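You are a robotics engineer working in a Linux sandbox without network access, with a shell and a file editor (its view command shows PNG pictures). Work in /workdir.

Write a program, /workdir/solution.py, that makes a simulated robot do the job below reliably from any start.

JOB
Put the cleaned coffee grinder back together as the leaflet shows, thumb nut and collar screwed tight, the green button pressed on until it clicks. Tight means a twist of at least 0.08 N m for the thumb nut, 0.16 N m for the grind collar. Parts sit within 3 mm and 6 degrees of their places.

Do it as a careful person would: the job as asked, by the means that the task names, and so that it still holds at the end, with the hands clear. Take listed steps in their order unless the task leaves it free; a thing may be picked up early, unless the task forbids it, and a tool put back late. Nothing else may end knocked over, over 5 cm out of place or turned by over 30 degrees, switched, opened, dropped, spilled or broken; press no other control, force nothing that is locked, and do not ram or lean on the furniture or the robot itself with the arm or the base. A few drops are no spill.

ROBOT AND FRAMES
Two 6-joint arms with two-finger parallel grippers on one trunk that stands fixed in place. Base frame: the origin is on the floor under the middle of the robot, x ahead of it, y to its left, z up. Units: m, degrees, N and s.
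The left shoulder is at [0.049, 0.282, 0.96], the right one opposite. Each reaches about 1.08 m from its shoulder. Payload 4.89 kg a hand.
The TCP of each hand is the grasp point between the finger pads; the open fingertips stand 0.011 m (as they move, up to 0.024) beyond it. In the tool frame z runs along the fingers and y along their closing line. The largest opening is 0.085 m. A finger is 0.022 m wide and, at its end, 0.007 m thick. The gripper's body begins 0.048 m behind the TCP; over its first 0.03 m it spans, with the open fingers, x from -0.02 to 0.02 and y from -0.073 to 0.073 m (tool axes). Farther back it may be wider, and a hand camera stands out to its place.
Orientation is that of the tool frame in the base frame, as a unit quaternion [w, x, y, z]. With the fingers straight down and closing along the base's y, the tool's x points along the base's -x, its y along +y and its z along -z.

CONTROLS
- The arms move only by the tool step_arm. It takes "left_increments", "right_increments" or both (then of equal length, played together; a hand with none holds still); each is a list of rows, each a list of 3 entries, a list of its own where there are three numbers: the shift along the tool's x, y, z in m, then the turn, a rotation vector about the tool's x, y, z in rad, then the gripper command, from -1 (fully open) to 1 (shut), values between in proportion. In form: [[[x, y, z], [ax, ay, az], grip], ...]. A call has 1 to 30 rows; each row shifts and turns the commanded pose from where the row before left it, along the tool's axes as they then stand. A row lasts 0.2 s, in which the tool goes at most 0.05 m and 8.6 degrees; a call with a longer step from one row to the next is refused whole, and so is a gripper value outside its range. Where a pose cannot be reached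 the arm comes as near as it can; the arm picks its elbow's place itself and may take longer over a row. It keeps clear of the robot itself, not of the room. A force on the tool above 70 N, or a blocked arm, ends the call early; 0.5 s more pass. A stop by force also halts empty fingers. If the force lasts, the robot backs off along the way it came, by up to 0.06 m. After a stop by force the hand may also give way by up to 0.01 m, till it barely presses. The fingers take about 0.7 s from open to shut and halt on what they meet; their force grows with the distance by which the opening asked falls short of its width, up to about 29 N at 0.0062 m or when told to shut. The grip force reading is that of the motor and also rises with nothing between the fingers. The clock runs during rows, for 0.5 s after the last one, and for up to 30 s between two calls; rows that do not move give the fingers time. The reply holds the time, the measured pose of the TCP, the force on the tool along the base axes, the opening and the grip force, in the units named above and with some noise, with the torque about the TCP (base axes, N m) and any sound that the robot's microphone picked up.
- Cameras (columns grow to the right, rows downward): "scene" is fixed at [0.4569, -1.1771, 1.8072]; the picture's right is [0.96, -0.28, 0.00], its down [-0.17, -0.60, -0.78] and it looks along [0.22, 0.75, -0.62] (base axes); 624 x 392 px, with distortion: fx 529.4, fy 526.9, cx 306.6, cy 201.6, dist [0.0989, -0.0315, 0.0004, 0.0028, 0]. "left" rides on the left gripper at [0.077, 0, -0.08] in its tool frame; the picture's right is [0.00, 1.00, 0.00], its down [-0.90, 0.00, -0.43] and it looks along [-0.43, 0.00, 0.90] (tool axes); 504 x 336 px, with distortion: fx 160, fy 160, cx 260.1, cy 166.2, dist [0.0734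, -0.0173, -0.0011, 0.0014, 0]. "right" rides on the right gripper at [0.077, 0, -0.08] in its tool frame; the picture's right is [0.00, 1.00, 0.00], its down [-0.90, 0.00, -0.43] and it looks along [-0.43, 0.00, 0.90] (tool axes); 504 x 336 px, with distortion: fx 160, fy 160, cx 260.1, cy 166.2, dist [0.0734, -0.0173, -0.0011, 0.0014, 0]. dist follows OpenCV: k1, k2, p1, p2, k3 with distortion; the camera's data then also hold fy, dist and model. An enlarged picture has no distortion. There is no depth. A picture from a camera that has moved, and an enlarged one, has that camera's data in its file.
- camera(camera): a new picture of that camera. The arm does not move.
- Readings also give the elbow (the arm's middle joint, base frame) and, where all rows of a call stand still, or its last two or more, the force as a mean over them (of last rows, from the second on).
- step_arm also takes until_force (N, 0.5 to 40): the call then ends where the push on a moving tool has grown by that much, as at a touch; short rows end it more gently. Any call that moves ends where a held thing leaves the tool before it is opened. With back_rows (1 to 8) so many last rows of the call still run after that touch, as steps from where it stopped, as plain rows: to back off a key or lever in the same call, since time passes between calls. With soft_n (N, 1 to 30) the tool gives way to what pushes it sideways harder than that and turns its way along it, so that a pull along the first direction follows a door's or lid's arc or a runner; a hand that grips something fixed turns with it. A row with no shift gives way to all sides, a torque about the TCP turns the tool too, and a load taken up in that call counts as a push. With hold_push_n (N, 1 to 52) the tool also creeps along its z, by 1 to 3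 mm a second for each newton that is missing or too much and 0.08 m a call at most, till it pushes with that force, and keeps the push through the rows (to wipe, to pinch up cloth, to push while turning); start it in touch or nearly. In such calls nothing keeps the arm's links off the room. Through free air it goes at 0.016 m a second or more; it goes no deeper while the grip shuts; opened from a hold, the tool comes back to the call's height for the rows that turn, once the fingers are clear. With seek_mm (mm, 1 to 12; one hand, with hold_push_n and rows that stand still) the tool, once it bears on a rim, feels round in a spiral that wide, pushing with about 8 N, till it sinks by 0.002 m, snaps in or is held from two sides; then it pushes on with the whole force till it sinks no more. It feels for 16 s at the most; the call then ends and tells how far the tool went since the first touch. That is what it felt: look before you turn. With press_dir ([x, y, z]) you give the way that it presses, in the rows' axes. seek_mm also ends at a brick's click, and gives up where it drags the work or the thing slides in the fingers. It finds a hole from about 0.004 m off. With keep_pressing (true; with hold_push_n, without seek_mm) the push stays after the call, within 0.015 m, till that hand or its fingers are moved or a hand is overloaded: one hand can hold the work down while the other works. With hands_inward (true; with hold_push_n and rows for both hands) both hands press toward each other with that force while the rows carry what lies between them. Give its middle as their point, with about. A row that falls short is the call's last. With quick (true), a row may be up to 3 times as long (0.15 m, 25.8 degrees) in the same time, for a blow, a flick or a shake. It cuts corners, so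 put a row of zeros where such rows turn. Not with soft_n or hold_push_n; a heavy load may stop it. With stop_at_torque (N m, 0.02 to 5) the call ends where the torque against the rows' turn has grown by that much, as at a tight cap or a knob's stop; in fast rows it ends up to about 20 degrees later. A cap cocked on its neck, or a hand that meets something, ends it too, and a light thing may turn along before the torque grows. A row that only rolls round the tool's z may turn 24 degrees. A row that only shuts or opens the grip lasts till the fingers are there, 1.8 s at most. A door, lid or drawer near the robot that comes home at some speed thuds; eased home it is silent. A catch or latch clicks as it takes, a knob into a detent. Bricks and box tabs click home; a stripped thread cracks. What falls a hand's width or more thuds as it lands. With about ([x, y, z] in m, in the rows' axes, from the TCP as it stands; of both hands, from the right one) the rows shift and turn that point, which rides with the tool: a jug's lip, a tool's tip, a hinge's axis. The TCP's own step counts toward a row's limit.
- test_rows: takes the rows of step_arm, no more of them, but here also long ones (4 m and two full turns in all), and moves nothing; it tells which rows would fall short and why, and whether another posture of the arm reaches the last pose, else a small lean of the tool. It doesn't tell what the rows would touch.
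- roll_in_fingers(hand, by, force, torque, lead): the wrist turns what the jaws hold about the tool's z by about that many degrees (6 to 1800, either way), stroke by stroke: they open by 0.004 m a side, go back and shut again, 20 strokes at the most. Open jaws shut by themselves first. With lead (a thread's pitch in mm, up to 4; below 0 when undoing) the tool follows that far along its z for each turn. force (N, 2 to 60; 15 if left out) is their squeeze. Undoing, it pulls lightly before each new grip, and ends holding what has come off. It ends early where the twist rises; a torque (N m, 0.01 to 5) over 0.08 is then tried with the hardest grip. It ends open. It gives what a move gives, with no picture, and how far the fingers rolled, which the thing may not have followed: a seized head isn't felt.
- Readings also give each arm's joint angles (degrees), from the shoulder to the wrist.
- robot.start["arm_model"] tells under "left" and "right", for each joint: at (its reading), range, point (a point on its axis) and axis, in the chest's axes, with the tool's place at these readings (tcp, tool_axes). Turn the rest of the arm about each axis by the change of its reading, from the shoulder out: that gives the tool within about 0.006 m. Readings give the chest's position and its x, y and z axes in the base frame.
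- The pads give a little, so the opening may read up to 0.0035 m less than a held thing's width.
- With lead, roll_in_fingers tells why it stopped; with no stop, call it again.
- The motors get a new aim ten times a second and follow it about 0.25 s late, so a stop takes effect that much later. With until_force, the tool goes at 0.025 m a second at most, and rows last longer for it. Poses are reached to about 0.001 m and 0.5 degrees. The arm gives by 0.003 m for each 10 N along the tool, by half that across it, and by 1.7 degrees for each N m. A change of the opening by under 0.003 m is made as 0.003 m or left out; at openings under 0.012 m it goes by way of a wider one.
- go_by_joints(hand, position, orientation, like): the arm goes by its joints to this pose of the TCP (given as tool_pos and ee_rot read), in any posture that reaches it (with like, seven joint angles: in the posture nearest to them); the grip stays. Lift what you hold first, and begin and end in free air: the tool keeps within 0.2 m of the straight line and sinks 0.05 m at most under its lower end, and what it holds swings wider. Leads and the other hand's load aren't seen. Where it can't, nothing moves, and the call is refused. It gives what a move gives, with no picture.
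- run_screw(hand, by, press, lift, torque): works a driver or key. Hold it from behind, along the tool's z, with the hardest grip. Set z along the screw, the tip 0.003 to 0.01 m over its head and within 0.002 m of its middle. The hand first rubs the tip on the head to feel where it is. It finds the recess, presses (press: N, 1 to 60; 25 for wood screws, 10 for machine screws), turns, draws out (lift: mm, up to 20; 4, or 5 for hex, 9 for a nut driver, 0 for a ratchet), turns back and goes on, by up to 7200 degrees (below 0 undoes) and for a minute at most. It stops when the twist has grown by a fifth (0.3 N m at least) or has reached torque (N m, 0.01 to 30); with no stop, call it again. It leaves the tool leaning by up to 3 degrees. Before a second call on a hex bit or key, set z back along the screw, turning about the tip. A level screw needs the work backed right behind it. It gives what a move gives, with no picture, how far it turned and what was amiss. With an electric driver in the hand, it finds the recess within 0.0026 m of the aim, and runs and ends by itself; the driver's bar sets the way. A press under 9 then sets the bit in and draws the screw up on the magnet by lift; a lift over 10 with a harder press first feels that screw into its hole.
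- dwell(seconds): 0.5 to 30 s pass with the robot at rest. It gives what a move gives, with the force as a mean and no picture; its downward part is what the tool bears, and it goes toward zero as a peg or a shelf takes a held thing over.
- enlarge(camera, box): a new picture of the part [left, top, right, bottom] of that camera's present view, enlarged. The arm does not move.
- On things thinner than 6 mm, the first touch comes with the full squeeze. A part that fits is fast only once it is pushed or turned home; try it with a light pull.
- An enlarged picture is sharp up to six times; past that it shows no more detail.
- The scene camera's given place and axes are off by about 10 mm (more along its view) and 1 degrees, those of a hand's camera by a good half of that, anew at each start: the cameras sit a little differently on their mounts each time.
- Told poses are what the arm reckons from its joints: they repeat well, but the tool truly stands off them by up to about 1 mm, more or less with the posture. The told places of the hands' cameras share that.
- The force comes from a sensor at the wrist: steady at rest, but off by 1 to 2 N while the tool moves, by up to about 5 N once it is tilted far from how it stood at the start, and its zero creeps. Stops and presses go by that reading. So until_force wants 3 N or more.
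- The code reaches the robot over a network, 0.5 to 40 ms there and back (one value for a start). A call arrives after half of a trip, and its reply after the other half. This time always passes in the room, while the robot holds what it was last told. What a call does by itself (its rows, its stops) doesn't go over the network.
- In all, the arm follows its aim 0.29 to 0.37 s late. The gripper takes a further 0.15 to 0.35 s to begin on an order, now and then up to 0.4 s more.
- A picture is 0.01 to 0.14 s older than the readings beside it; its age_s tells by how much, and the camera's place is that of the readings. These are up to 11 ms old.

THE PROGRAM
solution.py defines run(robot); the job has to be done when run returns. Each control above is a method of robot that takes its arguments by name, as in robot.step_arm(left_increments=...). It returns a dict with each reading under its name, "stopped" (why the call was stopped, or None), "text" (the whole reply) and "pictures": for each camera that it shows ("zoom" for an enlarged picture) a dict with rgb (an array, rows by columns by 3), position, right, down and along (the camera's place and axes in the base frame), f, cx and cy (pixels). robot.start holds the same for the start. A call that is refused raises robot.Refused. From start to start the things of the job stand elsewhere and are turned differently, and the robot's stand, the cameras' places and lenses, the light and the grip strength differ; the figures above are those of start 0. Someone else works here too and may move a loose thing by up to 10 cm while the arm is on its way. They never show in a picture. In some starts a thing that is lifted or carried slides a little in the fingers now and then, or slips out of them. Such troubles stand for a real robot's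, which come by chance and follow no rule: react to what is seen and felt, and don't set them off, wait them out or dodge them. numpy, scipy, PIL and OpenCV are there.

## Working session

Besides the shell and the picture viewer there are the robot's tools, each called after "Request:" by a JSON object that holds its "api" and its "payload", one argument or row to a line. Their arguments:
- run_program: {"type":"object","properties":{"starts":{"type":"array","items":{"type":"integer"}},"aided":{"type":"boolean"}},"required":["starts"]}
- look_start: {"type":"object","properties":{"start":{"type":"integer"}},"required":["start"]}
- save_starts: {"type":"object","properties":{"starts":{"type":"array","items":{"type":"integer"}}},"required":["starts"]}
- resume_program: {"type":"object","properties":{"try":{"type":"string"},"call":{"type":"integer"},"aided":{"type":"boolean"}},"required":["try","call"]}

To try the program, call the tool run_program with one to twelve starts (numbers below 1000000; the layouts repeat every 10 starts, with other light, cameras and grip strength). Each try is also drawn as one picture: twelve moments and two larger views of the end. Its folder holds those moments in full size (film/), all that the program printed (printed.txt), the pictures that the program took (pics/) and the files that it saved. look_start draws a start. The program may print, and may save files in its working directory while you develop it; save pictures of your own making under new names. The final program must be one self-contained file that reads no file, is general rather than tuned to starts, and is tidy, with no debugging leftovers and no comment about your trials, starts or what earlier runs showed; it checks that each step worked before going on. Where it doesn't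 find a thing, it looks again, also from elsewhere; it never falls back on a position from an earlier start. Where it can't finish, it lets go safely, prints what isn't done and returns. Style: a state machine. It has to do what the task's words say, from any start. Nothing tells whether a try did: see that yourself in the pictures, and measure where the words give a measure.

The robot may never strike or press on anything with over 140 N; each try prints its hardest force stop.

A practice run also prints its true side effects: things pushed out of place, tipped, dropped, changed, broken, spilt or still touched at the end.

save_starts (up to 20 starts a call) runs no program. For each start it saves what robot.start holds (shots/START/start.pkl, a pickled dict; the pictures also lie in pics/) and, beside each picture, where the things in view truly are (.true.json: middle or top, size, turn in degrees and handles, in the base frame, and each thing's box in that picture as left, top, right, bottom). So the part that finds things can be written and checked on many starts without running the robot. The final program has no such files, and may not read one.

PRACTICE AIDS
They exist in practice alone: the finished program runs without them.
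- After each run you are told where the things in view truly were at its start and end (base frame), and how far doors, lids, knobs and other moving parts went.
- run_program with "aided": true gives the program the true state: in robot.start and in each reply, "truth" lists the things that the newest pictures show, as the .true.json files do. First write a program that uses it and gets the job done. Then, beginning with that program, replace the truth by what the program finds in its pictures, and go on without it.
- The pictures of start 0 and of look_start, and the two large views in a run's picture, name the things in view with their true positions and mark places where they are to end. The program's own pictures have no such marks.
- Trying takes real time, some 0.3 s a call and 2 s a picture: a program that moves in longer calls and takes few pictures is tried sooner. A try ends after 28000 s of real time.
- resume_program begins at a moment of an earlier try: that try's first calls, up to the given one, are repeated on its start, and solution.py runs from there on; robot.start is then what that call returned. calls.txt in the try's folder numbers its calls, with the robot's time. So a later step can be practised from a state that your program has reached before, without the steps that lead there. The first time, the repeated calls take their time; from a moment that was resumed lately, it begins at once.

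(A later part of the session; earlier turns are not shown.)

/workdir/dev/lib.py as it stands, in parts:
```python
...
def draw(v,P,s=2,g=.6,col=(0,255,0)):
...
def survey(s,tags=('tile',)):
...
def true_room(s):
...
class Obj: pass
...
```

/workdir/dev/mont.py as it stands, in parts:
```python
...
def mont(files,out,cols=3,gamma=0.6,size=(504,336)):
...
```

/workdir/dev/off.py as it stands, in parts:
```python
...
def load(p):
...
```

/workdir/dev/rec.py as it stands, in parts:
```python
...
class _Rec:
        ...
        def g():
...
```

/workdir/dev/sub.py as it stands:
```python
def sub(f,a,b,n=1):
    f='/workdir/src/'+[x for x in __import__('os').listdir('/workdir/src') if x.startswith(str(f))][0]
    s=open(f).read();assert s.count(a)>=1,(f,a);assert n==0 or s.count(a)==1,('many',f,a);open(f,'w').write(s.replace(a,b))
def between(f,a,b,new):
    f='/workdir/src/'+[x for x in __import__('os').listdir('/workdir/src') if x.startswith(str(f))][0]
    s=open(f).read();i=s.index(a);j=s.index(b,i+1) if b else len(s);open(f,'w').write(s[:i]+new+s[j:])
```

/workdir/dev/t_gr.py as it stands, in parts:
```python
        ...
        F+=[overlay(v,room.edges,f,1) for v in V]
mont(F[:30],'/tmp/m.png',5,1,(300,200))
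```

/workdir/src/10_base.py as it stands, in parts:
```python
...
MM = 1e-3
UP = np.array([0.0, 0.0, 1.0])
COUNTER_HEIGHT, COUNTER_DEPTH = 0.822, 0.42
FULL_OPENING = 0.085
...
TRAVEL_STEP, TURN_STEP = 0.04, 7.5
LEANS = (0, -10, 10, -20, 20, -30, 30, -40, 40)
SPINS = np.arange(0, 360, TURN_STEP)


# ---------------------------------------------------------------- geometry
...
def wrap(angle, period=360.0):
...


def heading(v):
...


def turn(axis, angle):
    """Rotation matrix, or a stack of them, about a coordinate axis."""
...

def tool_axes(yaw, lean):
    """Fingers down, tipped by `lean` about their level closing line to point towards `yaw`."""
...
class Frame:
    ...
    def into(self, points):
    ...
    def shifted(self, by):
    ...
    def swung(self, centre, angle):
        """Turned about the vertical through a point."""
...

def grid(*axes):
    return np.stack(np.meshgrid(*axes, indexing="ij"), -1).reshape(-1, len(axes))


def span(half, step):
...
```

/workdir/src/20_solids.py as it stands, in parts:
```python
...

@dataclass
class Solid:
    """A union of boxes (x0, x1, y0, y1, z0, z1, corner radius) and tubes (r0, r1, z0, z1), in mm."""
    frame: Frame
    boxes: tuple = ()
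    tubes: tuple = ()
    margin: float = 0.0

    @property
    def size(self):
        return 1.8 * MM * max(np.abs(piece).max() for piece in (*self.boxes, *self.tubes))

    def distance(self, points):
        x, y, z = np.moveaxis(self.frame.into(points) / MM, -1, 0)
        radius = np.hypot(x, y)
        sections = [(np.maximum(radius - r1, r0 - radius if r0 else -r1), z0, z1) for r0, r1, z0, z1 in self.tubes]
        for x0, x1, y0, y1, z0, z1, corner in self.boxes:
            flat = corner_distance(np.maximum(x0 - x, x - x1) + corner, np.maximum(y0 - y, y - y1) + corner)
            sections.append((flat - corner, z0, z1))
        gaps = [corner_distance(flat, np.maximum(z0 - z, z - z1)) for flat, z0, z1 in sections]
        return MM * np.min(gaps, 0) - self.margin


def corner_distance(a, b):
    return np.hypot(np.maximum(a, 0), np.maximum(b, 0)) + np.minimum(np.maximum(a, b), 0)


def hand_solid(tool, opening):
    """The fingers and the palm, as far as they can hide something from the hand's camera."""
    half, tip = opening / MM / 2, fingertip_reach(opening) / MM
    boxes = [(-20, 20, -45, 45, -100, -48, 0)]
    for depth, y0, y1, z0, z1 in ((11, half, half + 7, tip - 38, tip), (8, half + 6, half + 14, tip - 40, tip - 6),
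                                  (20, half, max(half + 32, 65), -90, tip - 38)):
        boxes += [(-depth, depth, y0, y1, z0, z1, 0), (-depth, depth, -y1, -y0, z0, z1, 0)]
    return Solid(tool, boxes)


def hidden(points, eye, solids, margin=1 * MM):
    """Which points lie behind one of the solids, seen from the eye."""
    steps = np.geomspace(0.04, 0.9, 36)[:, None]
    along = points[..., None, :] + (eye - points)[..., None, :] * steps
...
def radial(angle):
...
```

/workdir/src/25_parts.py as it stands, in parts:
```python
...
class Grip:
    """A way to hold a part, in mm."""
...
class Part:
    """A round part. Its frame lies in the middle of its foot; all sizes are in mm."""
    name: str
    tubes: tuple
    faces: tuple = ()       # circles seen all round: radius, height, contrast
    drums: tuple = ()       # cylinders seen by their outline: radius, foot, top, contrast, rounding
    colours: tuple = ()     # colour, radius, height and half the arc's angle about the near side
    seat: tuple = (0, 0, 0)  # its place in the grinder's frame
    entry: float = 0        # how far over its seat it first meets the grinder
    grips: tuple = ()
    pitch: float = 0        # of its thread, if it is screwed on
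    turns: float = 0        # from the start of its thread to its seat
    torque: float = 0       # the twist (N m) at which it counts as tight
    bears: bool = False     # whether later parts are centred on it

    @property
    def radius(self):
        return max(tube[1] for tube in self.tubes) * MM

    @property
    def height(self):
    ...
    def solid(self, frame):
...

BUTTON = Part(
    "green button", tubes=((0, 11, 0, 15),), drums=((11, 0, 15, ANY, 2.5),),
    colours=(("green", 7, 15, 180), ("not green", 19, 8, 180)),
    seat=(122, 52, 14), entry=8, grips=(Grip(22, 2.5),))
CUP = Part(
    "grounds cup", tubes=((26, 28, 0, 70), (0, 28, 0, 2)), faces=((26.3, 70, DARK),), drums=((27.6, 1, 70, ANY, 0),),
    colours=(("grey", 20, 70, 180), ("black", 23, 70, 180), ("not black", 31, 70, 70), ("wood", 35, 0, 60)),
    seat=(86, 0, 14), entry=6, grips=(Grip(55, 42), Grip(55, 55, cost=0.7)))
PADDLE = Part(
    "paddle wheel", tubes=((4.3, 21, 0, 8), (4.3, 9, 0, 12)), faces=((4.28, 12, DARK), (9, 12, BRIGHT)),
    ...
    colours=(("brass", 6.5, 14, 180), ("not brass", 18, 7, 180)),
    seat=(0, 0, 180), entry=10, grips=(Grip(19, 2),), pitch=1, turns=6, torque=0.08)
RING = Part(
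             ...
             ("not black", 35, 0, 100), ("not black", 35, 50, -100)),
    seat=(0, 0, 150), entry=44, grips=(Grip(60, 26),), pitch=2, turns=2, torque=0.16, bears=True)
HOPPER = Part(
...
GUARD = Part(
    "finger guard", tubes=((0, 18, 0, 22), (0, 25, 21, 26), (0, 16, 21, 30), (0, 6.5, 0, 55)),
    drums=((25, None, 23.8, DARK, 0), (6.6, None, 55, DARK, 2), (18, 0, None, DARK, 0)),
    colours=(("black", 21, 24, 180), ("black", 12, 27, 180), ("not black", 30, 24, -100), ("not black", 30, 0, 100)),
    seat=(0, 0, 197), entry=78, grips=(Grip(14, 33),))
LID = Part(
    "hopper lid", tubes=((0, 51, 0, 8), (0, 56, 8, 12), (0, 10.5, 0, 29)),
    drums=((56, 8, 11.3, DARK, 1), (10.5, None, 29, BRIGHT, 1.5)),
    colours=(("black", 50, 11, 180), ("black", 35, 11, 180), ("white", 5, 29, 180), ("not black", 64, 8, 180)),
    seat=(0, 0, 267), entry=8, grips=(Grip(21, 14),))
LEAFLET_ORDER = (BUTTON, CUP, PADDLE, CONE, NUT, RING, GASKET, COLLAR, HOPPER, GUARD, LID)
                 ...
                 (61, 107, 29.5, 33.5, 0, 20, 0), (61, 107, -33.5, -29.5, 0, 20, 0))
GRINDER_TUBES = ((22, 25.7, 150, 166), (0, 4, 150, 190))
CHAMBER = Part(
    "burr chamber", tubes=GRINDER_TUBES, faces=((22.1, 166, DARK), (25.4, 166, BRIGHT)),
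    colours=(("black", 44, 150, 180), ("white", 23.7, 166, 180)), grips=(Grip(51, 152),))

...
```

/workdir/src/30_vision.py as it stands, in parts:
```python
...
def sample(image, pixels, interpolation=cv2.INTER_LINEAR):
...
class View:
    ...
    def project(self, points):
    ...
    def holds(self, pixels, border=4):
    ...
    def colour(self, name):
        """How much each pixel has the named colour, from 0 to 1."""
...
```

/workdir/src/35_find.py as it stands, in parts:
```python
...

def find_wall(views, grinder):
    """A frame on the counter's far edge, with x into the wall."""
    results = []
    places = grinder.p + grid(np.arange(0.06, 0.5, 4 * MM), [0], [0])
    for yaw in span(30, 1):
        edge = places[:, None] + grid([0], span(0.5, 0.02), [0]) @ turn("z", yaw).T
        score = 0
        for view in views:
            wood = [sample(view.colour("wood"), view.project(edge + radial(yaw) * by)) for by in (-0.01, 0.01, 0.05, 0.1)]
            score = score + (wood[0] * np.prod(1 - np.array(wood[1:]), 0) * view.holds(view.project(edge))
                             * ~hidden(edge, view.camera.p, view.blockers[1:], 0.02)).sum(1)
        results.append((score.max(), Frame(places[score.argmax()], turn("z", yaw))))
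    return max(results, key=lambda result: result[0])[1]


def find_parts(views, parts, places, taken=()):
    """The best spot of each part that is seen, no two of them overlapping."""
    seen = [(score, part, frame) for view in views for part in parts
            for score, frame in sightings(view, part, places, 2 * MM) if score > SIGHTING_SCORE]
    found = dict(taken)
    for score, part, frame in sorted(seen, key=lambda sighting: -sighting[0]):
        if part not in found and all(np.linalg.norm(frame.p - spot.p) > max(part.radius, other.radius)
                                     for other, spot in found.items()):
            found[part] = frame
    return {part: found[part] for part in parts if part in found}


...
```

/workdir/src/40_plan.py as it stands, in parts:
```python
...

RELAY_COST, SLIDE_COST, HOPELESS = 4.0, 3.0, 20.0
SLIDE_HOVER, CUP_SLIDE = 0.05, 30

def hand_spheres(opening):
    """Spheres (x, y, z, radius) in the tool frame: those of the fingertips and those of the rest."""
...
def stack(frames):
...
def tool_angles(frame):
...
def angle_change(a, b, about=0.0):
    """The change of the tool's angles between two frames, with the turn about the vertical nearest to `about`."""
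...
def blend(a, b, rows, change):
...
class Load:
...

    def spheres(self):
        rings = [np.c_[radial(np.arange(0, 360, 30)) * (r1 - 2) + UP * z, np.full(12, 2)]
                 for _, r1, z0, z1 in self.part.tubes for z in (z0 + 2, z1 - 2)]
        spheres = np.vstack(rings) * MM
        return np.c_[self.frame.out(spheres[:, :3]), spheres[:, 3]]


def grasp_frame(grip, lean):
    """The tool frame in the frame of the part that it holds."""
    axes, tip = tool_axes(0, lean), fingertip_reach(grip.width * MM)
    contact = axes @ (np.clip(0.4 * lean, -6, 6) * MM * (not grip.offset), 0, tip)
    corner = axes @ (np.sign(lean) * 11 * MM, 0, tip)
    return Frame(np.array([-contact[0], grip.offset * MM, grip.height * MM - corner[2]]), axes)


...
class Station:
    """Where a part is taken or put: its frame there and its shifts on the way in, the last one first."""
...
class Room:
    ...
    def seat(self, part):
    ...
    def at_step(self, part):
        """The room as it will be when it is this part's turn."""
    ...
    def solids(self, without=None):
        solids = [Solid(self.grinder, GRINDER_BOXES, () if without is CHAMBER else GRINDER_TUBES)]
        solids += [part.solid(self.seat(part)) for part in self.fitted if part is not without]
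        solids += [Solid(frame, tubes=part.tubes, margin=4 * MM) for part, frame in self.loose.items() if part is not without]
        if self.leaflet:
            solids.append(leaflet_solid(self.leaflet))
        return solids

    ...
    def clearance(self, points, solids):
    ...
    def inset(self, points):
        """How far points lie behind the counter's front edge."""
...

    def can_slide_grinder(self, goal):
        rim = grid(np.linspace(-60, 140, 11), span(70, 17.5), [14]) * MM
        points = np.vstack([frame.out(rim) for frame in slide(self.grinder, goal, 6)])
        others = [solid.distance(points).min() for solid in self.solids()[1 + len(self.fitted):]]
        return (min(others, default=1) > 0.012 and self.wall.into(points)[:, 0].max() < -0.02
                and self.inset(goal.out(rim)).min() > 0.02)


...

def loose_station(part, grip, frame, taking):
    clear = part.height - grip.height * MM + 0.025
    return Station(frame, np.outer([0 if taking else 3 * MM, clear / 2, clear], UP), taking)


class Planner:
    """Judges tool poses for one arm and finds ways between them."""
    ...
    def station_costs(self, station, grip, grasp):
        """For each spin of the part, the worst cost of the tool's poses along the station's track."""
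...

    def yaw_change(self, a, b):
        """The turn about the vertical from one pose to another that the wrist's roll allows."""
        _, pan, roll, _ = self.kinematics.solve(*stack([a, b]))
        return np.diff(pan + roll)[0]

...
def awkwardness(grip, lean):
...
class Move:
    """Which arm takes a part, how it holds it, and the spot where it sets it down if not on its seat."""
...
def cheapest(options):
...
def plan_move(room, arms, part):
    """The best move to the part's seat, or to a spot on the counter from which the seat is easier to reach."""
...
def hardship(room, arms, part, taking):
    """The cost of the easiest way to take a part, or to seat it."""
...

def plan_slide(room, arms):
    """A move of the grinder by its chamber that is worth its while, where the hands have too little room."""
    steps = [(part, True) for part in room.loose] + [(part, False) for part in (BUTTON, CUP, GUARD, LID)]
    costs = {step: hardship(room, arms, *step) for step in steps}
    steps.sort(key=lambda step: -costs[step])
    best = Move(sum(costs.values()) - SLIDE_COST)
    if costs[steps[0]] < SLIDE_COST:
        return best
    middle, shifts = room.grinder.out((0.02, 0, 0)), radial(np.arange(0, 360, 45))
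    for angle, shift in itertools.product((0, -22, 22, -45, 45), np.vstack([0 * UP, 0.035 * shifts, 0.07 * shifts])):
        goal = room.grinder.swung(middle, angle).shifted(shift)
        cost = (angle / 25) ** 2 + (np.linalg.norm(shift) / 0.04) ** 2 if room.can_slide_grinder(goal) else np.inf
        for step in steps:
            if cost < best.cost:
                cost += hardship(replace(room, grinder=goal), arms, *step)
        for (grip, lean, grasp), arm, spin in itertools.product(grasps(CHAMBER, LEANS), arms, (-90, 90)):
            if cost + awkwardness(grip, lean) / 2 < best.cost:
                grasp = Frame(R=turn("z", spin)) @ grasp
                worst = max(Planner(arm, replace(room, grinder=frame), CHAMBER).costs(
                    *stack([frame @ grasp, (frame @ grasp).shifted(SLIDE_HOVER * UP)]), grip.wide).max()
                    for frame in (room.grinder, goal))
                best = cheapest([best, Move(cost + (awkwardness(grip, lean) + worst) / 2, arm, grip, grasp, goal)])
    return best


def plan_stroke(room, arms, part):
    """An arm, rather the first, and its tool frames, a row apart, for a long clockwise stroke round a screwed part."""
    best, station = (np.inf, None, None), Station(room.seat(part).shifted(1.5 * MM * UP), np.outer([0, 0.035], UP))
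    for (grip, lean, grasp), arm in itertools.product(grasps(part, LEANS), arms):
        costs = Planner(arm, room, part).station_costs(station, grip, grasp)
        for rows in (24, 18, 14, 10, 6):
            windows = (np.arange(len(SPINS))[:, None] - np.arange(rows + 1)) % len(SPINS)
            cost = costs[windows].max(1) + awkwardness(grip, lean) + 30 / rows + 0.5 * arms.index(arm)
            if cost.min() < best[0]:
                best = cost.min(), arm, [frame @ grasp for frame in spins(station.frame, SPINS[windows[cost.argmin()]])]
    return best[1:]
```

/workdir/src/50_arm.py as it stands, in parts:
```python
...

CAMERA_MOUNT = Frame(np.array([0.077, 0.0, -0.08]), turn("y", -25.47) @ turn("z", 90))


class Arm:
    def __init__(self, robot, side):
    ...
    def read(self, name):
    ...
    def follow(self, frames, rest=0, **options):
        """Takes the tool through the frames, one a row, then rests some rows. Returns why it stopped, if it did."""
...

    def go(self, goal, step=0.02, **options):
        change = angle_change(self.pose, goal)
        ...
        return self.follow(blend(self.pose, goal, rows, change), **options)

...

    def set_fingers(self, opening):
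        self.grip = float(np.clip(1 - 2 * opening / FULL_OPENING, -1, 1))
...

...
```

```bash
cd /workdir/dev && python3 - <<'E'
from sub import *
sub(10,"SPINS = np.arange(0, 360, TURN_STEP)\n","SPINS = np.arange(0, 360, TURN_STEP)\nARM_GIVE = 0.15 * MM\n")
sub(25,'''    pitch: float = 0        # of its thread, if it is screwed on
    turns: float = 0        # from the start of its thread to its seat
''','''    proud: float = 0        # how far over its seat it stands until it is pressed or screwed home
    pitch: float = 0        # of its thread, if it is screwed on
''')
sub(25,"grips=(Grip(22, 2.5),))","grips=(Grip(22, 2.5),), proud=1)")
sub(25,"pitch=1, turns=6,","proud=6, pitch=1,")
sub(25,"pitch=2, turns=2,","proud=4.5, pitch=2,")
sub(25,'''("white", 23.7, 166, 180)), grips=(Grip(51, 152),))''','''("white", 23.7, 166, 180)))''')
sub(25,'''BUTTON = Part(''','''FINGERTIPS = Grip(0, 0)
BUTTON = Part(''')
sub(40,'''RELAY_COST, SLIDE_COST, HOPELESS = 4.0, 3.0, 20.0
SLIDE_HOVER, CUP_SLIDE = 0.05, 30''','''RELAY_COST, PUSH_COST, HOPELESS = 4.0, 4.0, 20.0
TOUCH_HOVER, CUP_SLIDE = 0.03, 30''')
sub(40,'''    contact = axes @ (np.clip(0.4 * lean, -6, 6) * MM * (not grip.offset), 0, tip)
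''','''    lead = 8.5 * np.sign(lean) if grip is FINGERTIPS else np.clip(0.4 * lean, -6, 6) * (not grip.offset)
    contact = axes @ (lead * MM, 0, tip)
''')
sub(40,"() if without is CHAMBER else GRINDER_TUBES","GRINDER_TUBES")
sub(40,"def can_slide_grinder","def can_shift_grinder")
between(40,"def plan_slide","def plan_stroke",'''def plan_touch(arms, stages):
    """The easiest way to bring the shut fingertips down to a point in each of the rooms, without turning them."""
    best = Move(np.inf)
    for lean, arm in itertools.product(LEANS, arms):
        if awkwardness(FINGERTIPS, lean) < best.cost:
            grasp, track = grasp_frame(FINGERTIPS, lean), np.outer([0, TOUCH_HOVER], UP)
            cost = np.max([Planner(arm, room).station_costs(Station(Frame(point), track), FINGERTIPS, grasp)
                           for room, point in stages], 0) + awkwardness(FINGERTIPS, lean)
            best = cheapest([best, Move(cost.min(), arm, FINGERTIPS, Frame(R=turn("z", SPINS[cost.argmin()])) @ grasp)])
    return best


def pushes(grinder):
    """Straight pushes on the edge of the base plate: point, direction, length and where the grinder gets to."""
    pivot, spread = np.array([0.025, 0, 0]), 0.11
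    for side, along, length in itertools.product((0, 90, 180, 270), (-0.75, 0, 0.75), (0.02, 0.04, 0.07)):
        point = (radial(side) + along * radial(side + 90)) * (0.1, 0.07, 0) + (0.04, 0, 0.004)
        lever = np.cross(radial(side), point - pivot)[2]
        travel = length / (1 + (lever / spread) ** 2)
        after = Frame().swung(pivot, np.degrees(travel * lever / spread ** 2)).shifted(-travel * radial(side))
        yield grinder.out(point), -grinder.R @ radial(side), length, grinder @ after


def plan_push(room, arms):
    """A push on the grinder that is worth its while, where the hands lack room: a move, its start and its end."""
    steps = [(part, True) for part in room.loose] + [(part, False) for part in (BUTTON, CUP, GUARD, LID) if part not in room.fitted]
    costs = {step: hardship(room, arms, *step) for step in steps}
    steps.sort(key=lambda step: -costs[step])
    least, best = sum(costs.values()) - PUSH_COST, None
    for point, direction, length, goal in pushes(room.grinder) if costs[steps[0]] > PUSH_COST else ():
        after, cost = replace(room, grinder=goal), length / 0.04 if room.can_shift_grinder(goal) else np.inf
        for step in steps:
            if cost < least:
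                cost += hardship(after, arms, *step)
        if cost < least:
            start, end = point - 0.022 * direction, point + (length - 0.008) * direction
            move = plan_touch(arms, [(room, start), (after, end + 0.012 * UP), (after, end - 0.014 * direction)])
            if cost + move.cost / 2 < least:
                least, best = cost + move.cost / 2, (move, start, end)
    return best


''')
sub(40,'''    def yaw_change(self''','''    def vantage(self, hover, opening, load):
        """A pose near the hovering one from which the camera sees the seat of the held part."""
        shifts = np.unique([radial(angle) * out + UP * rise for angle in range(0, 360, 45)
                            for out in (0, 0.02, 0.04, 0.07, 0.1) for rise in (0, 0.02, 0.05)], axis=0)
        poses = [hover.shifted(shift) for shift in shifts]
        points = self.room.seat(load.part).out(radial(np.arange(0, 360, 20)) * load.part.radius)
        covered = [hidden(points, pose.out(CAMERA_MOUNT.p), [hand_solid(pose, opening), load.solid(pose)]).mean()
                   for pose in poses]
        costs = self.costs(*stack(poses), opening, load) + 20 * np.linalg.norm(shifts, axis=1) + 6 * np.array(covered)
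        return poses[costs.argmin()] if np.isfinite(costs.min()) else hover

    def yaw_change(self''')
sub(40,'''    def spheres(self):''','''    def solid(self, tool):
        return self.part.solid(tool @ self.frame)

    def spheres(self):''')
sub(50,'''CAMERA_MOUNT = Frame(np.array([0.077, 0.0, -0.08]), turn("y", -25.47) @ turn("z", 90))


''','')
sub(10,'''def grid(*axes):''','''CAMERA_MOUNT = Frame(np.array([0.077, 0.0, -0.08]), turn("y", -25.47) @ turn("z", 90))


def grid(*axes):''')
between(50,"    def go(self","    def set_fingers",'''    def go(self, goal, step=0.02, start=None, **options):
        """Goes to a pose in a straight line; with a start, along the line from there."""
        start = start or self.pose
        change = angle_change(start, goal)
        rows = int(max(np.linalg.norm(goal.p - start.p) / step, np.linalg.norm(change) / TURN_STEP)) + 1
        return self.follow(blend(start, goal, rows, change), **options)

    def shift(self, by, step=0.02, **options):
        return self.go(self.pose.shifted(by), step, **options)

    def bear_down(self, force, rest=5, **options):
        return self.follow([], rest, hold_push_n=force, press_dir=(-self.pose.R[2]).tolist(), **options)

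    def twist(self, centre):
        """The torque on the tool about the vertical through a point."""
        return (self.read("wrist_torque") + np.cross(self.pose.p - centre, self.force))[2]

    def steady_twist(self, centre):
        values = []
        for _ in range(3):
            self.follow([], rest=2)
            values.append(self.twist(centre))
        return np.mean(values)

''')
E
cat > t_plan.py <<'E'
from lib import *
for s in map(int,sys.argv[1:]) if sys.argv[1:] else range(10):
    room,S=true_room(s);rb=Obj();rb.start=S;arms=[Arm(rb,'left'),Arm(rb,'right')];t=time.time();out=[]
    for k in range(3):
        m=plan_push(room,arms)
        if not m: break
        m,a,b=m;g=[p[3] for p in pushes(room.grinder) if np.allclose(p[0]+(p[2]-.008)*p[1],b)][0]
        out.append(f'PUSH {m.arm.side} {-tool_angles(m.grasp)[1]:.0f} {room.grinder.into(a)[:2]/MM} {room.grinder.into(b)[:2]/MM} {wrap(g.yaw-room.grinder.yaw):.0f} c={m.cost:.1f}');room.grinder=g
    t1=time.time()
    for part in LEAFLET_ORDER:
        r=room.at_step(part);m=plan_move(r,arms,part)
        out.append(f"{part.name.split()[-1] if 'burr' not in part.name else part.name[:4]}:{m.arm.side[0]}{-tool_angles(m.grasp)[1]:.0f}({m.cost:.1f}){'R' if m.spot else ''}" if m.arm else part.name+':NONE')
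    print(s,round(t1-t),round(time.time()-t1),*out)
E
python3 t_plan.py
```

```text
0 0 5 button:l-10(0.3) cup:l-30(7.0)R wheel:l-10(0.1) cone:l-0(0.0) nut:r-0(0.0) ring:l-0(0.1) gasket:l-0(0.0) collar:l-0(0.0) hopper:r-0(0.0) guard:l-10(0.7) lid:r-10(0.1)
1 0 3 button:l-10(0.1) cup:l-30(1.2) wheel:l-20(0.5) cone:r-10(0.1) nut:r-10(0.1) ring:l-20(0.5) gasket:l-20(0.5) collar:l-20(0.7) hopper:r-10(0.1) guard:l-30(7.0)R lid:r-20(0.5)
2 0 3 button:l-10(0.1) cup:l-30(1.2) wheel:r-20(0.5) cone:r-20(0.5) nut:r-20(0.5) ring:l-30(1.3) gasket:l-40(3.6) collar:l-30(1.2) hopper:r-20(0.5) guard:l-0(6.2)R lid:r-30(1.2)
3 0 1 button:l-10(0.1) cup:l-20(0.6) wheel:r-20(0.6) cone:r-10(0.1) nut:r-0(0.0) ring:l-20(0.5) gasket:l-20(0.5) collar:r-0(0.0) hopper:r-0(0.0) guard:l-20(3.3) lid:r-10(0.1)
4 0 1 button:l-10(0.1) cup:l-20(0.6) wheel:l20(1.2) cone:l-0(0.0) nut:r-40(2.2) ring:l-0(0.1) gasket:l-0(0.0) collar:l-0(0.0) hopper:l-0(0.0) guard:l-10(0.7) lid:l-10(0.1)
5 0 1 button:r-0(0.4) cup:r10(1.5) wheel:r-10(0.1) cone:r-30(1.2) nut:r20(0.9) ring:r-10(0.2) gasket:l-40(3.3) collar:l-30(1.6) hopper:r-0(0.0) guard:r-10(0.7) lid:r-0(0.0)
6 7 1 PUSH right -20 [115.  92.] [115.   8.] -18 c=0.7 button:l-10(0.1) cup:l-20(0.6) wheel:r30(3.2) cone:l20(0.9) nut:l-10(0.1) ring:l-10(0.2) gasket:l-0(0.1) collar:l-20(0.8) hopper:l-0(0.1) guard:l-10(0.9) lid:r-30(1.8)
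7 0 3 button:r-10(0.1) cup:l-20(0.7) wheel:r-20(0.5) cone:r-10(0.1) nut:r-10(0.1) ring:r10(0.5) gasket:l-40(2.6) collar:l-30(1.2) hopper:r-20(0.5) guard:l-0(5.8)R lid:r-20(0.5)
8 0 2 button:l-10(0.1) cup:l-30(7.4)R wheel:l-0(0.0) cone:l-0(0.0) nut:l10(0.4) ring:l-0(0.1) gasket:l-0(0.0) collar:l-0(0.0) hopper:l-0(0.0) guard:l-0(0.7) lid:l-30(1.2)
9 5 6 green button:NONE grounds cup:NONE wheel:l-10(0.1) cone:l-10(0.1) nut:r-20(0.5) ring:l-10(0.1) gasket:l-10(0.1) collar:l10(0.3) hopper:l-10(0.1) guard:l-20(1.8) lid:r-30(1.2)
```

```bash
cd /workdir/dev && cat >> lib.py <<'E'
def roommap(room,z=(.008,.03,.1),px=.0025,half=.65):
    X=np.arange(1.15,.5,-px);Y=room.grinder.p[1]+np.arange(half,-half,-px);im=np.full((len(X),len(Y),3),255,np.uint8)
    for k,h in enumerate(z):
        P=grid(X,Y,[room.counter+h]);im[(room.clearance(P,room.solids())<0).reshape(len(X),-1)]=200-70*k
    im[(room.inset(P)<0).reshape(len(X),-1)]=(200,200,255);return im
E
python3 - <<'E'
from lib import *
room,S=true_room(9);rb=Obj();rb.start=S;arms=[Arm(rb,'left'),Arm(rb,'right')]
for point,direction,length,goal in pushes(room.grinder):
    if length<.03: continue
    after=replace(room,grinder=goal);start, end = point - 0.022 * direction, point + (length - 0.008) * direction
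    print(room.grinder.into(point)[:2]/MM,length,round(wrap(goal.yaw-room.grinder.yaw)),room.can_shift_grinder(goal),np.array([hardship(after,arms,p,False) for p in (BUTTON,CUP)]),np.array([plan_touch(arms,[s]).cost for s in [(room, start), (after, end + 0.012 * UP), (after, end - 0.014 * direction)]]))
mont([roommap(true_room(s)[0]) for s in (0,2,5,6,8,9)],'/tmp/m.png',3,1,(520,265))
E
```

```text
[140.  -52.5] 0.04 -8 True [20. 20.] [inf inf inf]
[140.  -52.5] 0.07 -14 True [ 4.46 20.  ] [ inf 0.08 0.64]
[140.   0.] 0.04 0 True [20. 20.] [ inf 1.76 0.9 ]
[140.   0.] 0.07 0 True [ 3.48 20.  ] [ inf 0.6  0.46]
[140.   52.5] 0.04 8 True [ 3.14 20.  ] [5.52 2.2  2.06]
[140.   52.5] 0.07 14 True [ 1.35 20.  ] [5.52 1.33 1.15]
[115.  70.] 0.04 -10 False [20. 20.] [3.55  inf 3.02]
[115.  70.] 0.07 -18 False [20. 20.] [3.55  inf 4.07]
[40. 70.] 0.04 -3 False [20. 20.] [2.21 3.57 2.33]
[40. 70.] 0.07 -5 False [20. 20.] [2.21 2.59 1.69]
[-35.  70.] 0.04 9 False [20. 20.] [ inf 1.82 1.55]
[-35.  70.] 0.07 15 False [ 2.45 20.  ] [ inf 1.83 1.74]
[-60.   52.5] 0.04 -8 False [20. 20.] [1.74  inf 1.74]
[-60.   52.5] 0.07 -14 False [20. 20.] [1.74  inf 1.83]
[-60.  -0.] 0.04 0 False [20. 20.] [1.74  inf 1.74]
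[-60.  -0.] 0.07 0 False [20. 20.] [1.74  inf 1.74]
[-60.  -52.5] 0.04 8 False [20. 20.] [1.74  inf 1.74]
[-60.  -52.5] 0.07 14 False [20. 20.] [1.74  inf 1.74]
[-35. -70.] 0.04 -9 False [20. 20.] [1.12 1.74 1.18]
[-35. -70.] 0.07 -15 False [20. 20.] [1.12 1.74 1.47]
[ 40. -70.] 0.04 3 False [20. 20.] [1.37 1.74 1.07]
[ 40. -70.] 0.07 5 False [20. 20.] [1.37 1.74 1.12]
[115. -70.] 0.04 10 True [20. 20.] [inf inf inf]
[115. -70.] 0.07 18 True [20. 20.] [inf inf inf]
```

View /tmp/m.png

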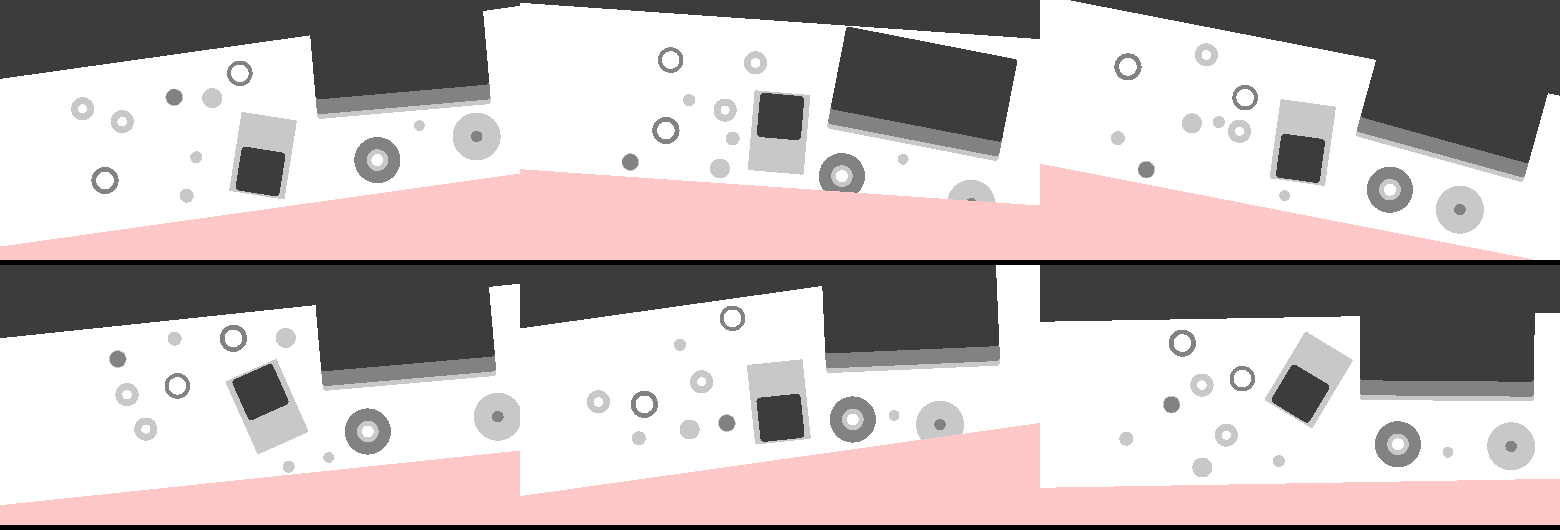

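```bash
cd /workdir/dev && python3 - <<'E'
from sub import *
sub(25,"grips=(Grip(55, 42), Grip(55, 55, cost=0.7)))","\n    grips=(Grip(55, 42), Grip(55, 55, cost=0.7), Grip(4, 50, 26, cost=2), Grip(4, 50, -26, cost=2)))")
sub(25,"entry=6, \n","entry=6,\n")
E
python3 t_plan.py 0 5 8 9; python3 - <<'E'
from lib import *
for s in range(10):
    room,S=true_room(s);T=pickle.load(open(f'/workdir/keep/s{s}.pkl','rb'))[1]
    H=[(t['handles'][0],t['axis']) for t in T.values() if 'handles' in t and t.get('moves')=='slides']
    print(s,'wall yaw',round(room.wall.yaw,1),'true',H and round(float(heading(-np.array(H[0][1]))),1),'handle inset',np.unique(np.round([room.inset(np.array(h[0])) for h in H],3)),'min part inset',round(min(room.inset(f.p)-p.radius for p,f in room.loose.items()),3))
E
```

```text
0 1 8 button:l-10(0.3) cup:r-40(5.2) wheel:l-10(0.1) cone:l-0(0.0) nut:r-0(0.0) ring:l-0(0.1) gasket:l-0(0.0) collar:l-0(0.0) hopper:r-0(0.0) guard:l-10(0.7) lid:r-10(0.1)
5 0 1 button:r-0(0.4) cup:r10(1.5) wheel:r-10(0.1) cone:r-30(1.2) nut:r20(0.9) ring:r-10(0.2) gasket:l-40(3.3) collar:l-30(1.6) hopper:r-0(0.0) guard:r-10(0.7) lid:r-0(0.0)
8 0 3 button:l-10(0.1) cup:l-30(5.0) wheel:l-0(0.0) cone:l-0(0.0) nut:l10(0.4) ring:l-0(0.1) gasket:l-0(0.0) collar:l-0(0.0) hopper:l-0(0.0) guard:l-0(0.7) lid:l-30(1.2)
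9 7 10 green button:NONE grounds cup:NONE wheel:l-10(0.1) cone:l-10(0.1) nut:r-20(0.5) ring:l-10(0.1) gasket:l-10(0.1) collar:l10(0.3) hopper:l-10(0.1) guard:l-20(1.8) lid:r-30(1.2)
0 wall yaw 8.0 true [] handle inset [] min part inset 0.028
1 wall yaw -1.0 true [] handle inset [] min part inset 0.023
2 wall yaw -4.0 true [] handle inset [] min part inset -0.063
3 wall yaw -6.0 true [] handle inset [] min part inset -0.005
4 wall yaw 14.0 true [] handle inset [] min part inset 0.009
5 wall yaw -11.0 true [] handle inset [] min part inset 0.011
6 wall yaw 6.0 true 6.3 handle inset [-0.03] min part inset 0.009
7 wall yaw 11.0 true [] handle inset [] min part inset 0.009
8 wall yaw 8.0 true [] handle inset [] min part inset -0.025
9 wall yaw 1.0 true [] handle inset [] min part inset 0.023
```

```bash
cd /workdir/dev && python3 - <<'E'
from lib import *
room,S=true_room(9);rb=Obj();rb.start=S;arms=[Arm(rb,'left'),Arm(rb,'right')]
def show(room,depth):
  for k,(point,direction,length,goal) in enumerate(pushes(room.grinder)):
    if not room.can_shift_grinder(goal): continue
    after=replace(room,grinder=goal);start, end = point - 0.022 * direction, point + (length - 0.008) * direction
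    c=plan_touch(arms,[(room, start), (after, end + 0.012 * UP), (after, end - 0.014 * direction)]).cost
    if np.isfinite(c):
        print('   '*depth,room.grinder.into(point)[:2]/MM,length,round(wrap(goal.yaw-room.grinder.yaw)),np.array([hardship(after,arms,p,t) for t in (False,True) for p in (BUTTON,CUP)]),round(c,1))
        if depth==0 and length>.03: show(after,1)
show(room,0)
F=[]
for s in (2,8):
    room,S=true_room(s)
    for v in survey(s,('full',))[0]:
        F.append(draw(v,room.wall.out(grid([0,-.42],span(.8,.01),[0])),2))
mont(F,'/tmp/m.png',2,1,(640,427))
E
```

```text
 [-35. -70.] 0.02 -4 [20.   20.    0.01  0.01] 1.7
 [ 40. -70.] 0.02 1 [20.   20.    0.01  0.01] 2.6
```

View /tmp/m.png

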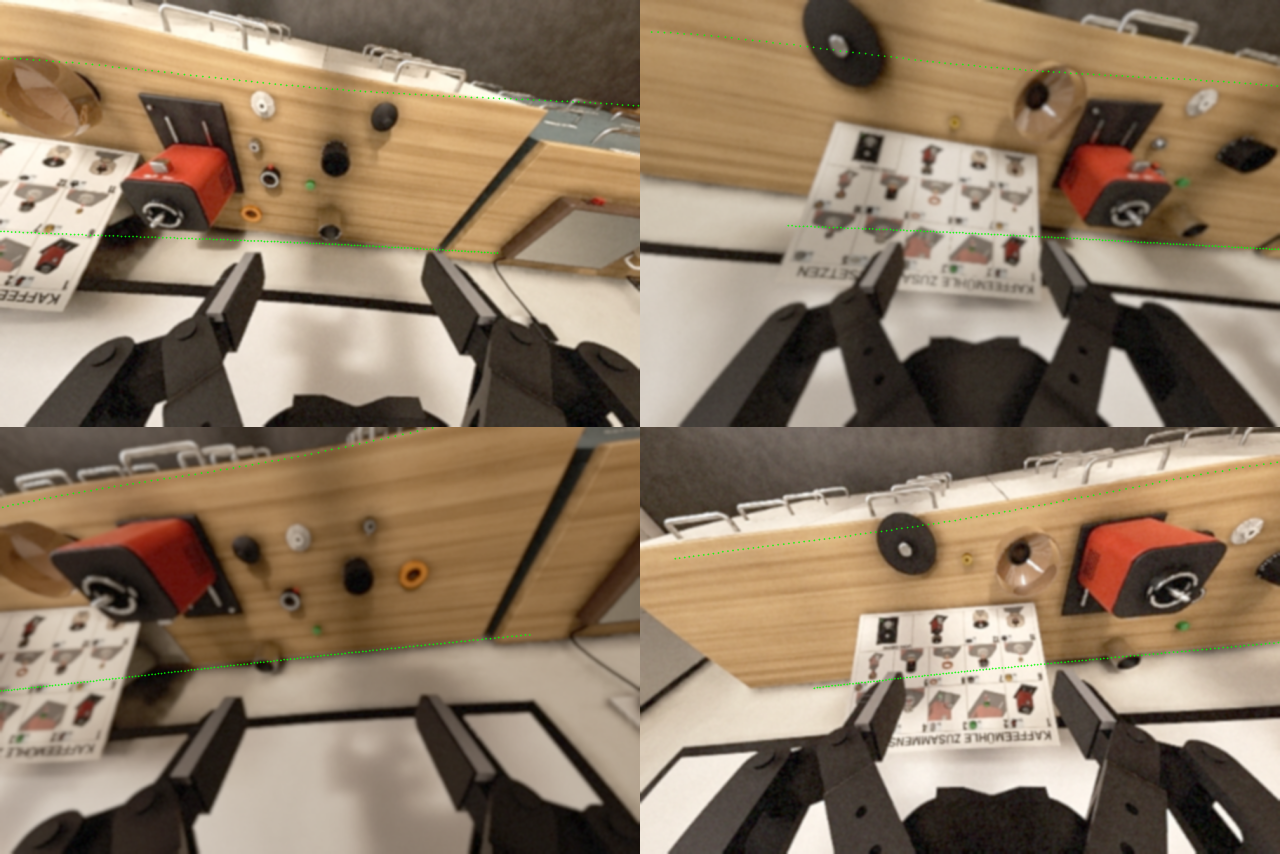

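```bash
cd /workdir; cat runs/011_start9/printed.txt | cut -c1-200 | tail -32; sed -n '/def _HOOK/,$p' runs/011_start9/solution.py | cut -c1-220 | tail -30
```

```text
[0] 0s survey
calibrated True
calibrated True
grinder [0.83 0.05 0.82] -31.243096825292305 0.8342036553524804
0.02 0.0196
0.047 0.0468
0.07 0.0708
grip [  0.15  -1.52 174.81] [ 1.31  1.02 -0.51] [0.1  0.45 0.18] 0.0508 38.7 -121 160.1
lift [  0.15  -1.52 174.91] [ 0.31  0.35 -7.79] [-0.26 -0.11 -0.16] 0.0508 39.1 -121 160.2
lift [  0.18  -1.38 175.01] [ -1.01  -0.71 -15.56] [-0.13  0.25  0.16] 0.0508 38.9 -121 160.2
lift [  0.52  -0.01 176.41] [  0.64   0.44 -22.84] [-0.09  0.13 -0.04] 0.0508 39.4 -122 160.2
lift [ -1.18  -0.1  183.21] [ -2.65   1.52 -18.07] [-0.1   0.04 -0.05] 0.05 35.4 -121 160.0
moved [-48.61   2.12 188.51] [-3.02 -5.79 -9.04] [-0.19  0.08 -0.06] 0.05 35.3 -162 160.0
lower [-48.2    2.02 188.51] [-4.26 -7.   -4.31] [-0.17  0.18 -0.04] 0.05 35.6 -162 159.9
lower [-48.02   1.54 188.21] [-5.36 -7.65 -0.15] [-0.12  0.18 -0.03] 0.05 35.0 -162 159.8
lower [-48.21   0.49 187.81] [-6.41 -9.09  3.74] [-0.13  0.18 -0.04] 0.05 35.6 -162 159.7
lower [-47.71  -0.14 187.21] [ -7.22 -11.42   7.94] [-0.3   0.2  -0.07] 0.05 35.5 -161 159.7
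calls 40 time 66.8 cpu 25
def _HOOK(job):
    job.survey();arm=job.arms[1];job.park(job.arms[0]);G=job.room.grinder
    def rep(t): print(t,G.into(arm.pose.p)/MM,arm.force,arm.read('wrist_torque'),arm.opening,arm.read('grasp_force'),round(arm.pose.yaw),round(arm.pose.tilt,1))
    goal=G@Frame(R=turn('z',90))@grasp_frame(Grip(51,152),20)
    for w in (.02,.047,.07): arm.set_fingers(w);print(w,arm.opening)
    job.travel(arm,goal.shifted(.05*UP));arm.look(G.out((0,0,.16)),.04)
    arm.go(goal,.005,rest=2,until_force=6);arm.set_fingers(0);rep('grip')
    for i in range(4): arm.shift(3*MM*UP,.002,rest=3);rep('lift')
    arm.look(G.out((0,0,.16)),.1)
    arm.go(Frame(arm.pose.p+(-.04,.03,0),turn('z',-40)@arm.pose.R),.003,rest=3);rep('moved')
    arm.look(G.out((0,0,.16)),.1)
    for i in range(4): arm.shift(-3*MM*UP,.002,rest=3);rep('lower')
    arm.set_fingers(.07);arm.shift(.05*UP,rest=2);arm.look()
```

```bash
cd /workdir/dev && cat > t_touch.py <<'E'
from lib import *
room,S=true_room(9);rb=Obj();rb.start=S;arms=[Arm(rb,'left'),Arm(rb,'right')]
def touch(stages):
    res=[]
    for lean,roll,arm in itertools.product((0,10,20,30,40,50,60),range(0,360,30),arms):
        axes=tool_axes(0,lean)@turn('z',roll);tips=hand_spheres(0)[0];P=tips[:,:3]@axes.T;i=(P[:,2]-tips[:,3]).argmin()
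        grasp=Frame(-P[i]+UP*tips[i,3],axes)
        c=np.max([Planner(arm,r).station_costs(Station(Frame(p),np.outer([0,.02],UP)),Grip(-9,0),grasp) for r,p in stages],0)
        res.append((round(float(c.min()+(lean/30)**2),1),lean,roll,arm.side,float(SPINS[c.argmin()])))
    return sorted(res)[:2]
for x,y,d in [(140,y,180) for y in (-60,-30,0,30,60)]+[(138,68,225),(130,70,270),(130,-70,90),(90,-70,90),(60,70,270),(138,-68,135)]:
    p=room.grinder.out((x*MM,y*MM,.004));u=room.grinder.R@radial(d)
    print(x,y,touch([(room,p-.018*u),(room,p-.006*u+.012*UP)]))
E
python3 t_touch.py
```

```text
140 -60 [(inf, 0, 0, 'left', 0.0), (inf, 0, 0, 'right', 0.0)]
140 -30 [(inf, 0, 0, 'left', 0.0), (inf, 0, 0, 'right', 0.0)]
140 0 [(inf, 0, 0, 'left', 0.0), (inf, 0, 0, 'right', 0.0)]
140 30 [(inf, 0, 0, 'left', 0.0), (inf, 0, 0, 'right', 0.0)]
140 60 [(inf, 0, 0, 'left', 0.0), (inf, 0, 0, 'right', 0.0)]
138 68 [(inf, 0, 0, 'left', 0.0), (inf, 0, 0, 'right', 0.0)]
130 70 [(2.7, 40, 330, 'left', 300.0), (4.1, 30, 330, 'left', 307.5)]
130 -70 [(inf, 0, 0, 'left', 0.0), (inf, 0, 0, 'right', 0.0)]
90 -70 [(inf, 0, 0, 'left', 0.0), (inf, 0, 0, 'right', 0.0)]
60 70 [(2.5, 30, 180, 'left', 277.5), (2.8, 40, 180, 'left', 270.0)]
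138 -68 [(inf, 0, 0, 'left', 0.0), (inf, 0, 0, 'right', 0.0)]
```

```bash
cd /workdir/dev && python3 - <<'E'
from sub import *
between(40,"def pushes(","def plan_stroke",'''@dataclass
class Push:
    """A push on the edge of the base plate, given in the grinder's frame, and the frames it slides through."""
    point: np.ndarray
    outward: np.ndarray
    frames: list

    def fingertip(self, index, gap):
        return self.frames[index].out(self.point + gap * MM * self.outward)


def pushes(grinder):
    pivot, spread, step = np.array([0.025, 0, 0]), 0.11, 5 * MM
    for side, along, skew in itertools.product((0, 90, 180, 270), (-0.8, 0, 0.8), (0, -20, 20)):
        point = (radial(side) + along * radial(side + 90)) * (0.1, 0.07, 0) + (0.04, 0, 0.004)
        direction = -radial(side + skew)
        lever = np.cross(point - pivot, direction)[2]
        travel = step / (1 + (lever / spread) ** 2)
        motion = Frame().swung(pivot, np.degrees(travel * lever / spread ** 2)).shifted(travel * direction)
        for steps in (4, 8, 14, 22):
            yield Push(point, radial(side), list(itertools.accumulate([grinder] + [motion] * steps, Frame.__matmul__)))


def plan_push(room, arms):
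    """A push on the grinder that is worth its while, where the hands lack room, and the move that makes it."""
    steps = [(part, True) for part in room.loose]
    steps += [(part, False) for part in (BUTTON, CUP, GUARD, LID) if part not in room.fitted]
    costs = {step: hardship(room, arms, *step) for step in steps}
    steps.sort(key=lambda step: -costs[step])
    least, best = sum(costs.values()) - PUSH_COST, (None, None)
    for push in pushes(room.grinder) if costs[steps[0]] > PUSH_COST else ():
        after = replace(room, grinder=push.frames[-1])
        cost = len(push.frames) / 8 if room.can_slide_grinder(push.frames) else np.inf
        for step in steps:
            if cost < least:
                cost += hardship(after, arms, *step)
        if cost < least:
            move = plan_touch(arms, [(room, push.fingertip(0, 20)), (room, push.fingertip(0, 8) + 0.012 * UP),
                                     (after, push.fingertip(-1, 20)), (after, push.fingertip(-1, 8) + 0.012 * UP)])
            if cost + move.cost / 2 < least:
                least, best = cost + move.cost / 2, (push, move)
    return best


''')
between(40,"    def can_shift_grinder","def loose_station",'''    def can_slide_grinder(self, frames):
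        plate = grid(np.linspace(-60, 140, 11), span(70, 17.5), [7]) * MM
        points = np.vstack([frame.out(plate) for frame in frames[2::2]])
        others = [solid.distance(points).min() for solid in self.solids()[1 + len(self.fitted):]]
        return (min(others, default=1) > 0.004 and self.wall.into(points)[:, 0].max() < -0.015
                and self.inset(points).min() > 0.01)


''')
between(35,"def find_wall","def find_parts",'''def find_wall(views, grinder):
    """A frame on the counter's far edge, with x into the wall: the wood ends there and at the near edge."""
    results = []
    places = grinder.p + grid(np.arange(0.06, COUNTER_DEPTH, 4 * MM), [0], [0])
    for yaw in span(30, 0.5):
        score = 0
        for view, (depth, out) in itertools.product(views, ((0, radial(yaw)), (-COUNTER_DEPTH, -radial(yaw)))):
            edge = places[:, None] + grid([depth], span(0.5, 0.02), [0]) @ turn("z", yaw).T
            wood = [sample(view.colour("wood"), view.project(edge + out * by)) for by in (-0.008, 0.008, 0.05, 0.1)]
            score = score + (wood[0] * np.prod(1 - np.array(wood[1:]), 0) * view.holds(view.project(edge))).sum(1)
        results.append((score.max(), Frame(places[score.argmax()], turn("z", yaw))))
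    find_wall.score = max(r[0] for r in results)  #D
    return max(results, key=lambda result: result[0])[1]


''')
E
python3 - <<'E'
import lib
from lib import *
for s in range(10):
    V,tr,S=survey(s,('full',));out=[]
    for d in (.41,.42,.43,.44,.45,.46):
        lib.COUNTER_DEPTH=d;w=find_wall(V,tr['body']);out.append(f'{d}:{find_wall.score:.0f} {w.p[0]:.3f} {w.yaw:.1f} |')
    print(s,*out)
E
```

```text
0 0.41:91 1.042 6.5 | 0.42:100 1.046 7.0 | 0.43:93 1.054 8.0 | 0.44:74 1.058 8.5 | 0.45:57 1.078 6.5 | 0.46:57 1.090 7.0 |
1 0.41:95 1.037 -3.0 | 0.42:112 1.045 -2.5 | 0.43:101 1.053 -2.0 | 0.44:78 1.061 -2.0 | 0.45:76 1.073 -2.0 | 0.46:71 1.081 -2.5 |
2 0.41:73 1.052 -10.0 | 0.42:87 1.060 -9.5 | 0.43:85 1.068 -9.0 | 0.44:75 1.076 -9.0 | 0.45:68 1.088 -9.0 | 0.46:61 1.096 -9.0 |
3 0.41:64 1.020 -7.0 | 0.42:74 1.024 -7.5 | 0.43:70 1.028 -6.5 | 0.44:58 1.024 -7.0 | 0.45:56 1.024 -7.0 | 0.46:55 1.024 -7.0 |
4 0.41:64 1.041 12.5 | 0.42:72 1.049 13.0 | 0.43:70 1.053 14.0 | 0.44:61 1.061 14.5 | 0.45:47 1.065 15.5 | 0.46:42 1.069 16.0 |
5 0.41:71 1.039 -9.5 | 0.42:88 1.043 -9.5 | 0.43:79 1.047 -10.0 | 0.44:62 1.063 -9.0 | 0.45:57 1.071 -9.0 | 0.46:49 1.083 -9.0 |
6 0.41:78 1.034 5.0 | 0.42:93 1.038 6.0 | 0.43:87 1.046 6.5 | 0.44:69 1.054 7.5 | 0.45:56 1.070 6.5 | 0.46:56 1.078 6.5 |
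7 0.41:84 1.066 9.0 | 0.42:96 1.078 10.0 | 0.43:89 1.082 10.0 | 0.44:72 1.094 10.5 | 0.45:71 1.106 9.5 | 0.46:69 1.118 10.0 |
8 0.41:79 1.069 6.0 | 0.42:101 1.081 7.0 | 0.43:102 1.085 7.5 | 0.44:86 1.093 8.0 | 0.45:68 1.105 7.0 | 0.46:67 1.117 7.0 |
9 0.41:75 1.014 0.5 | 0.42:85 1.022 0.5 | 0.43:69 1.030 1.0 | 0.44:55 1.042 0.5 | 0.45:57 1.054 0.5 | 0.46:54 1.062 0.5 |
```

```bash
cd /workdir/dev && sed -i '/find_wall.score/d' ../src/35_find.py && sed -i 's/0.822, 0.42$/0.822, 0.423/' ../src/10_base.py && python3 - <<'E'
from lib import *
for s in range(10):
    V,tr,S=survey(s,('full',));w=find_wall(V,tr['body']);pickle.dump((w.p,w.R),open(f'/workdir/keep/wall{s}.pkl','wb'))
E
python3 - <<'E'
s=open('t_plan.py').read()
i=s.index('        m=plan_push');j=s.index('    t1=')
open('t_plan.py','w').write(s[:i]+'''        p,m=plan_push(room,arms)
        if not m: break
        g=p.frames[-1];out.append(f'PUSH {m.arm.side} {-tool_angles(m.grasp)[1]:.0f} {p.point[:2]/MM} {len(p.frames)} {(g.p-room.grinder.p)[:2]/MM} {wrap(g.yaw-room.grinder.yaw):.0f} c={m.cost:.1f}');room.grinder=g
'''+s[j:])
E
python3 t_plan.py 9 6 0 8 2
```

```text
9 28 10 green button:NONE grounds cup:NONE wheel:l-10(0.1) cone:l-10(0.1) nut:r-20(0.5) ring:l-10(0.1) gasket:l-10(0.1) collar:l10(0.3) hopper:l-10(0.1) guard:l-20(1.8) lid:r-30(1.2)
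6 22 1 PUSH left -40 [40. 70.] 9 [-14.74  35.08] -3 c=2.8 button:l-10(0.1) cup:l-20(0.6) wheel:r30(3.2) cone:l20(0.9) nut:l-0(0.1) ring:l-10(0.2) gasket:l-0(0.0) collar:l-20(0.8) hopper:l-0(0.0) guard:l-10(0.8) lid:r-30(1.9)
0 1 8 button:l-10(0.3) cup:r-40(5.2) wheel:l-10(0.1) cone:l-0(0.0) nut:r-0(0.0) ring:l-0(0.1) gasket:l-0(0.0) collar:l-0(0.0) hopper:r-0(0.0) guard:l-10(0.7) lid:r-10(0.1)
8 0 3 button:l-10(0.1) cup:l-30(5.0) wheel:l-0(0.0) cone:l-0(0.0) nut:l10(0.4) ring:l-0(0.1) gasket:l-0(0.0) collar:l-0(0.0) hopper:l-0(0.0) guard:l-0(0.7) lid:l-30(1.2)
2 0 3 button:l-10(0.1) cup:l-30(1.2) wheel:r-20(0.5) cone:r-20(0.5) nut:r-20(0.5) ring:l-30(1.3) gasket:l-40(3.6) collar:l-30(1.2) hopper:r-20(0.5) guard:l-0(6.2)R lid:r-30(1.2)
```

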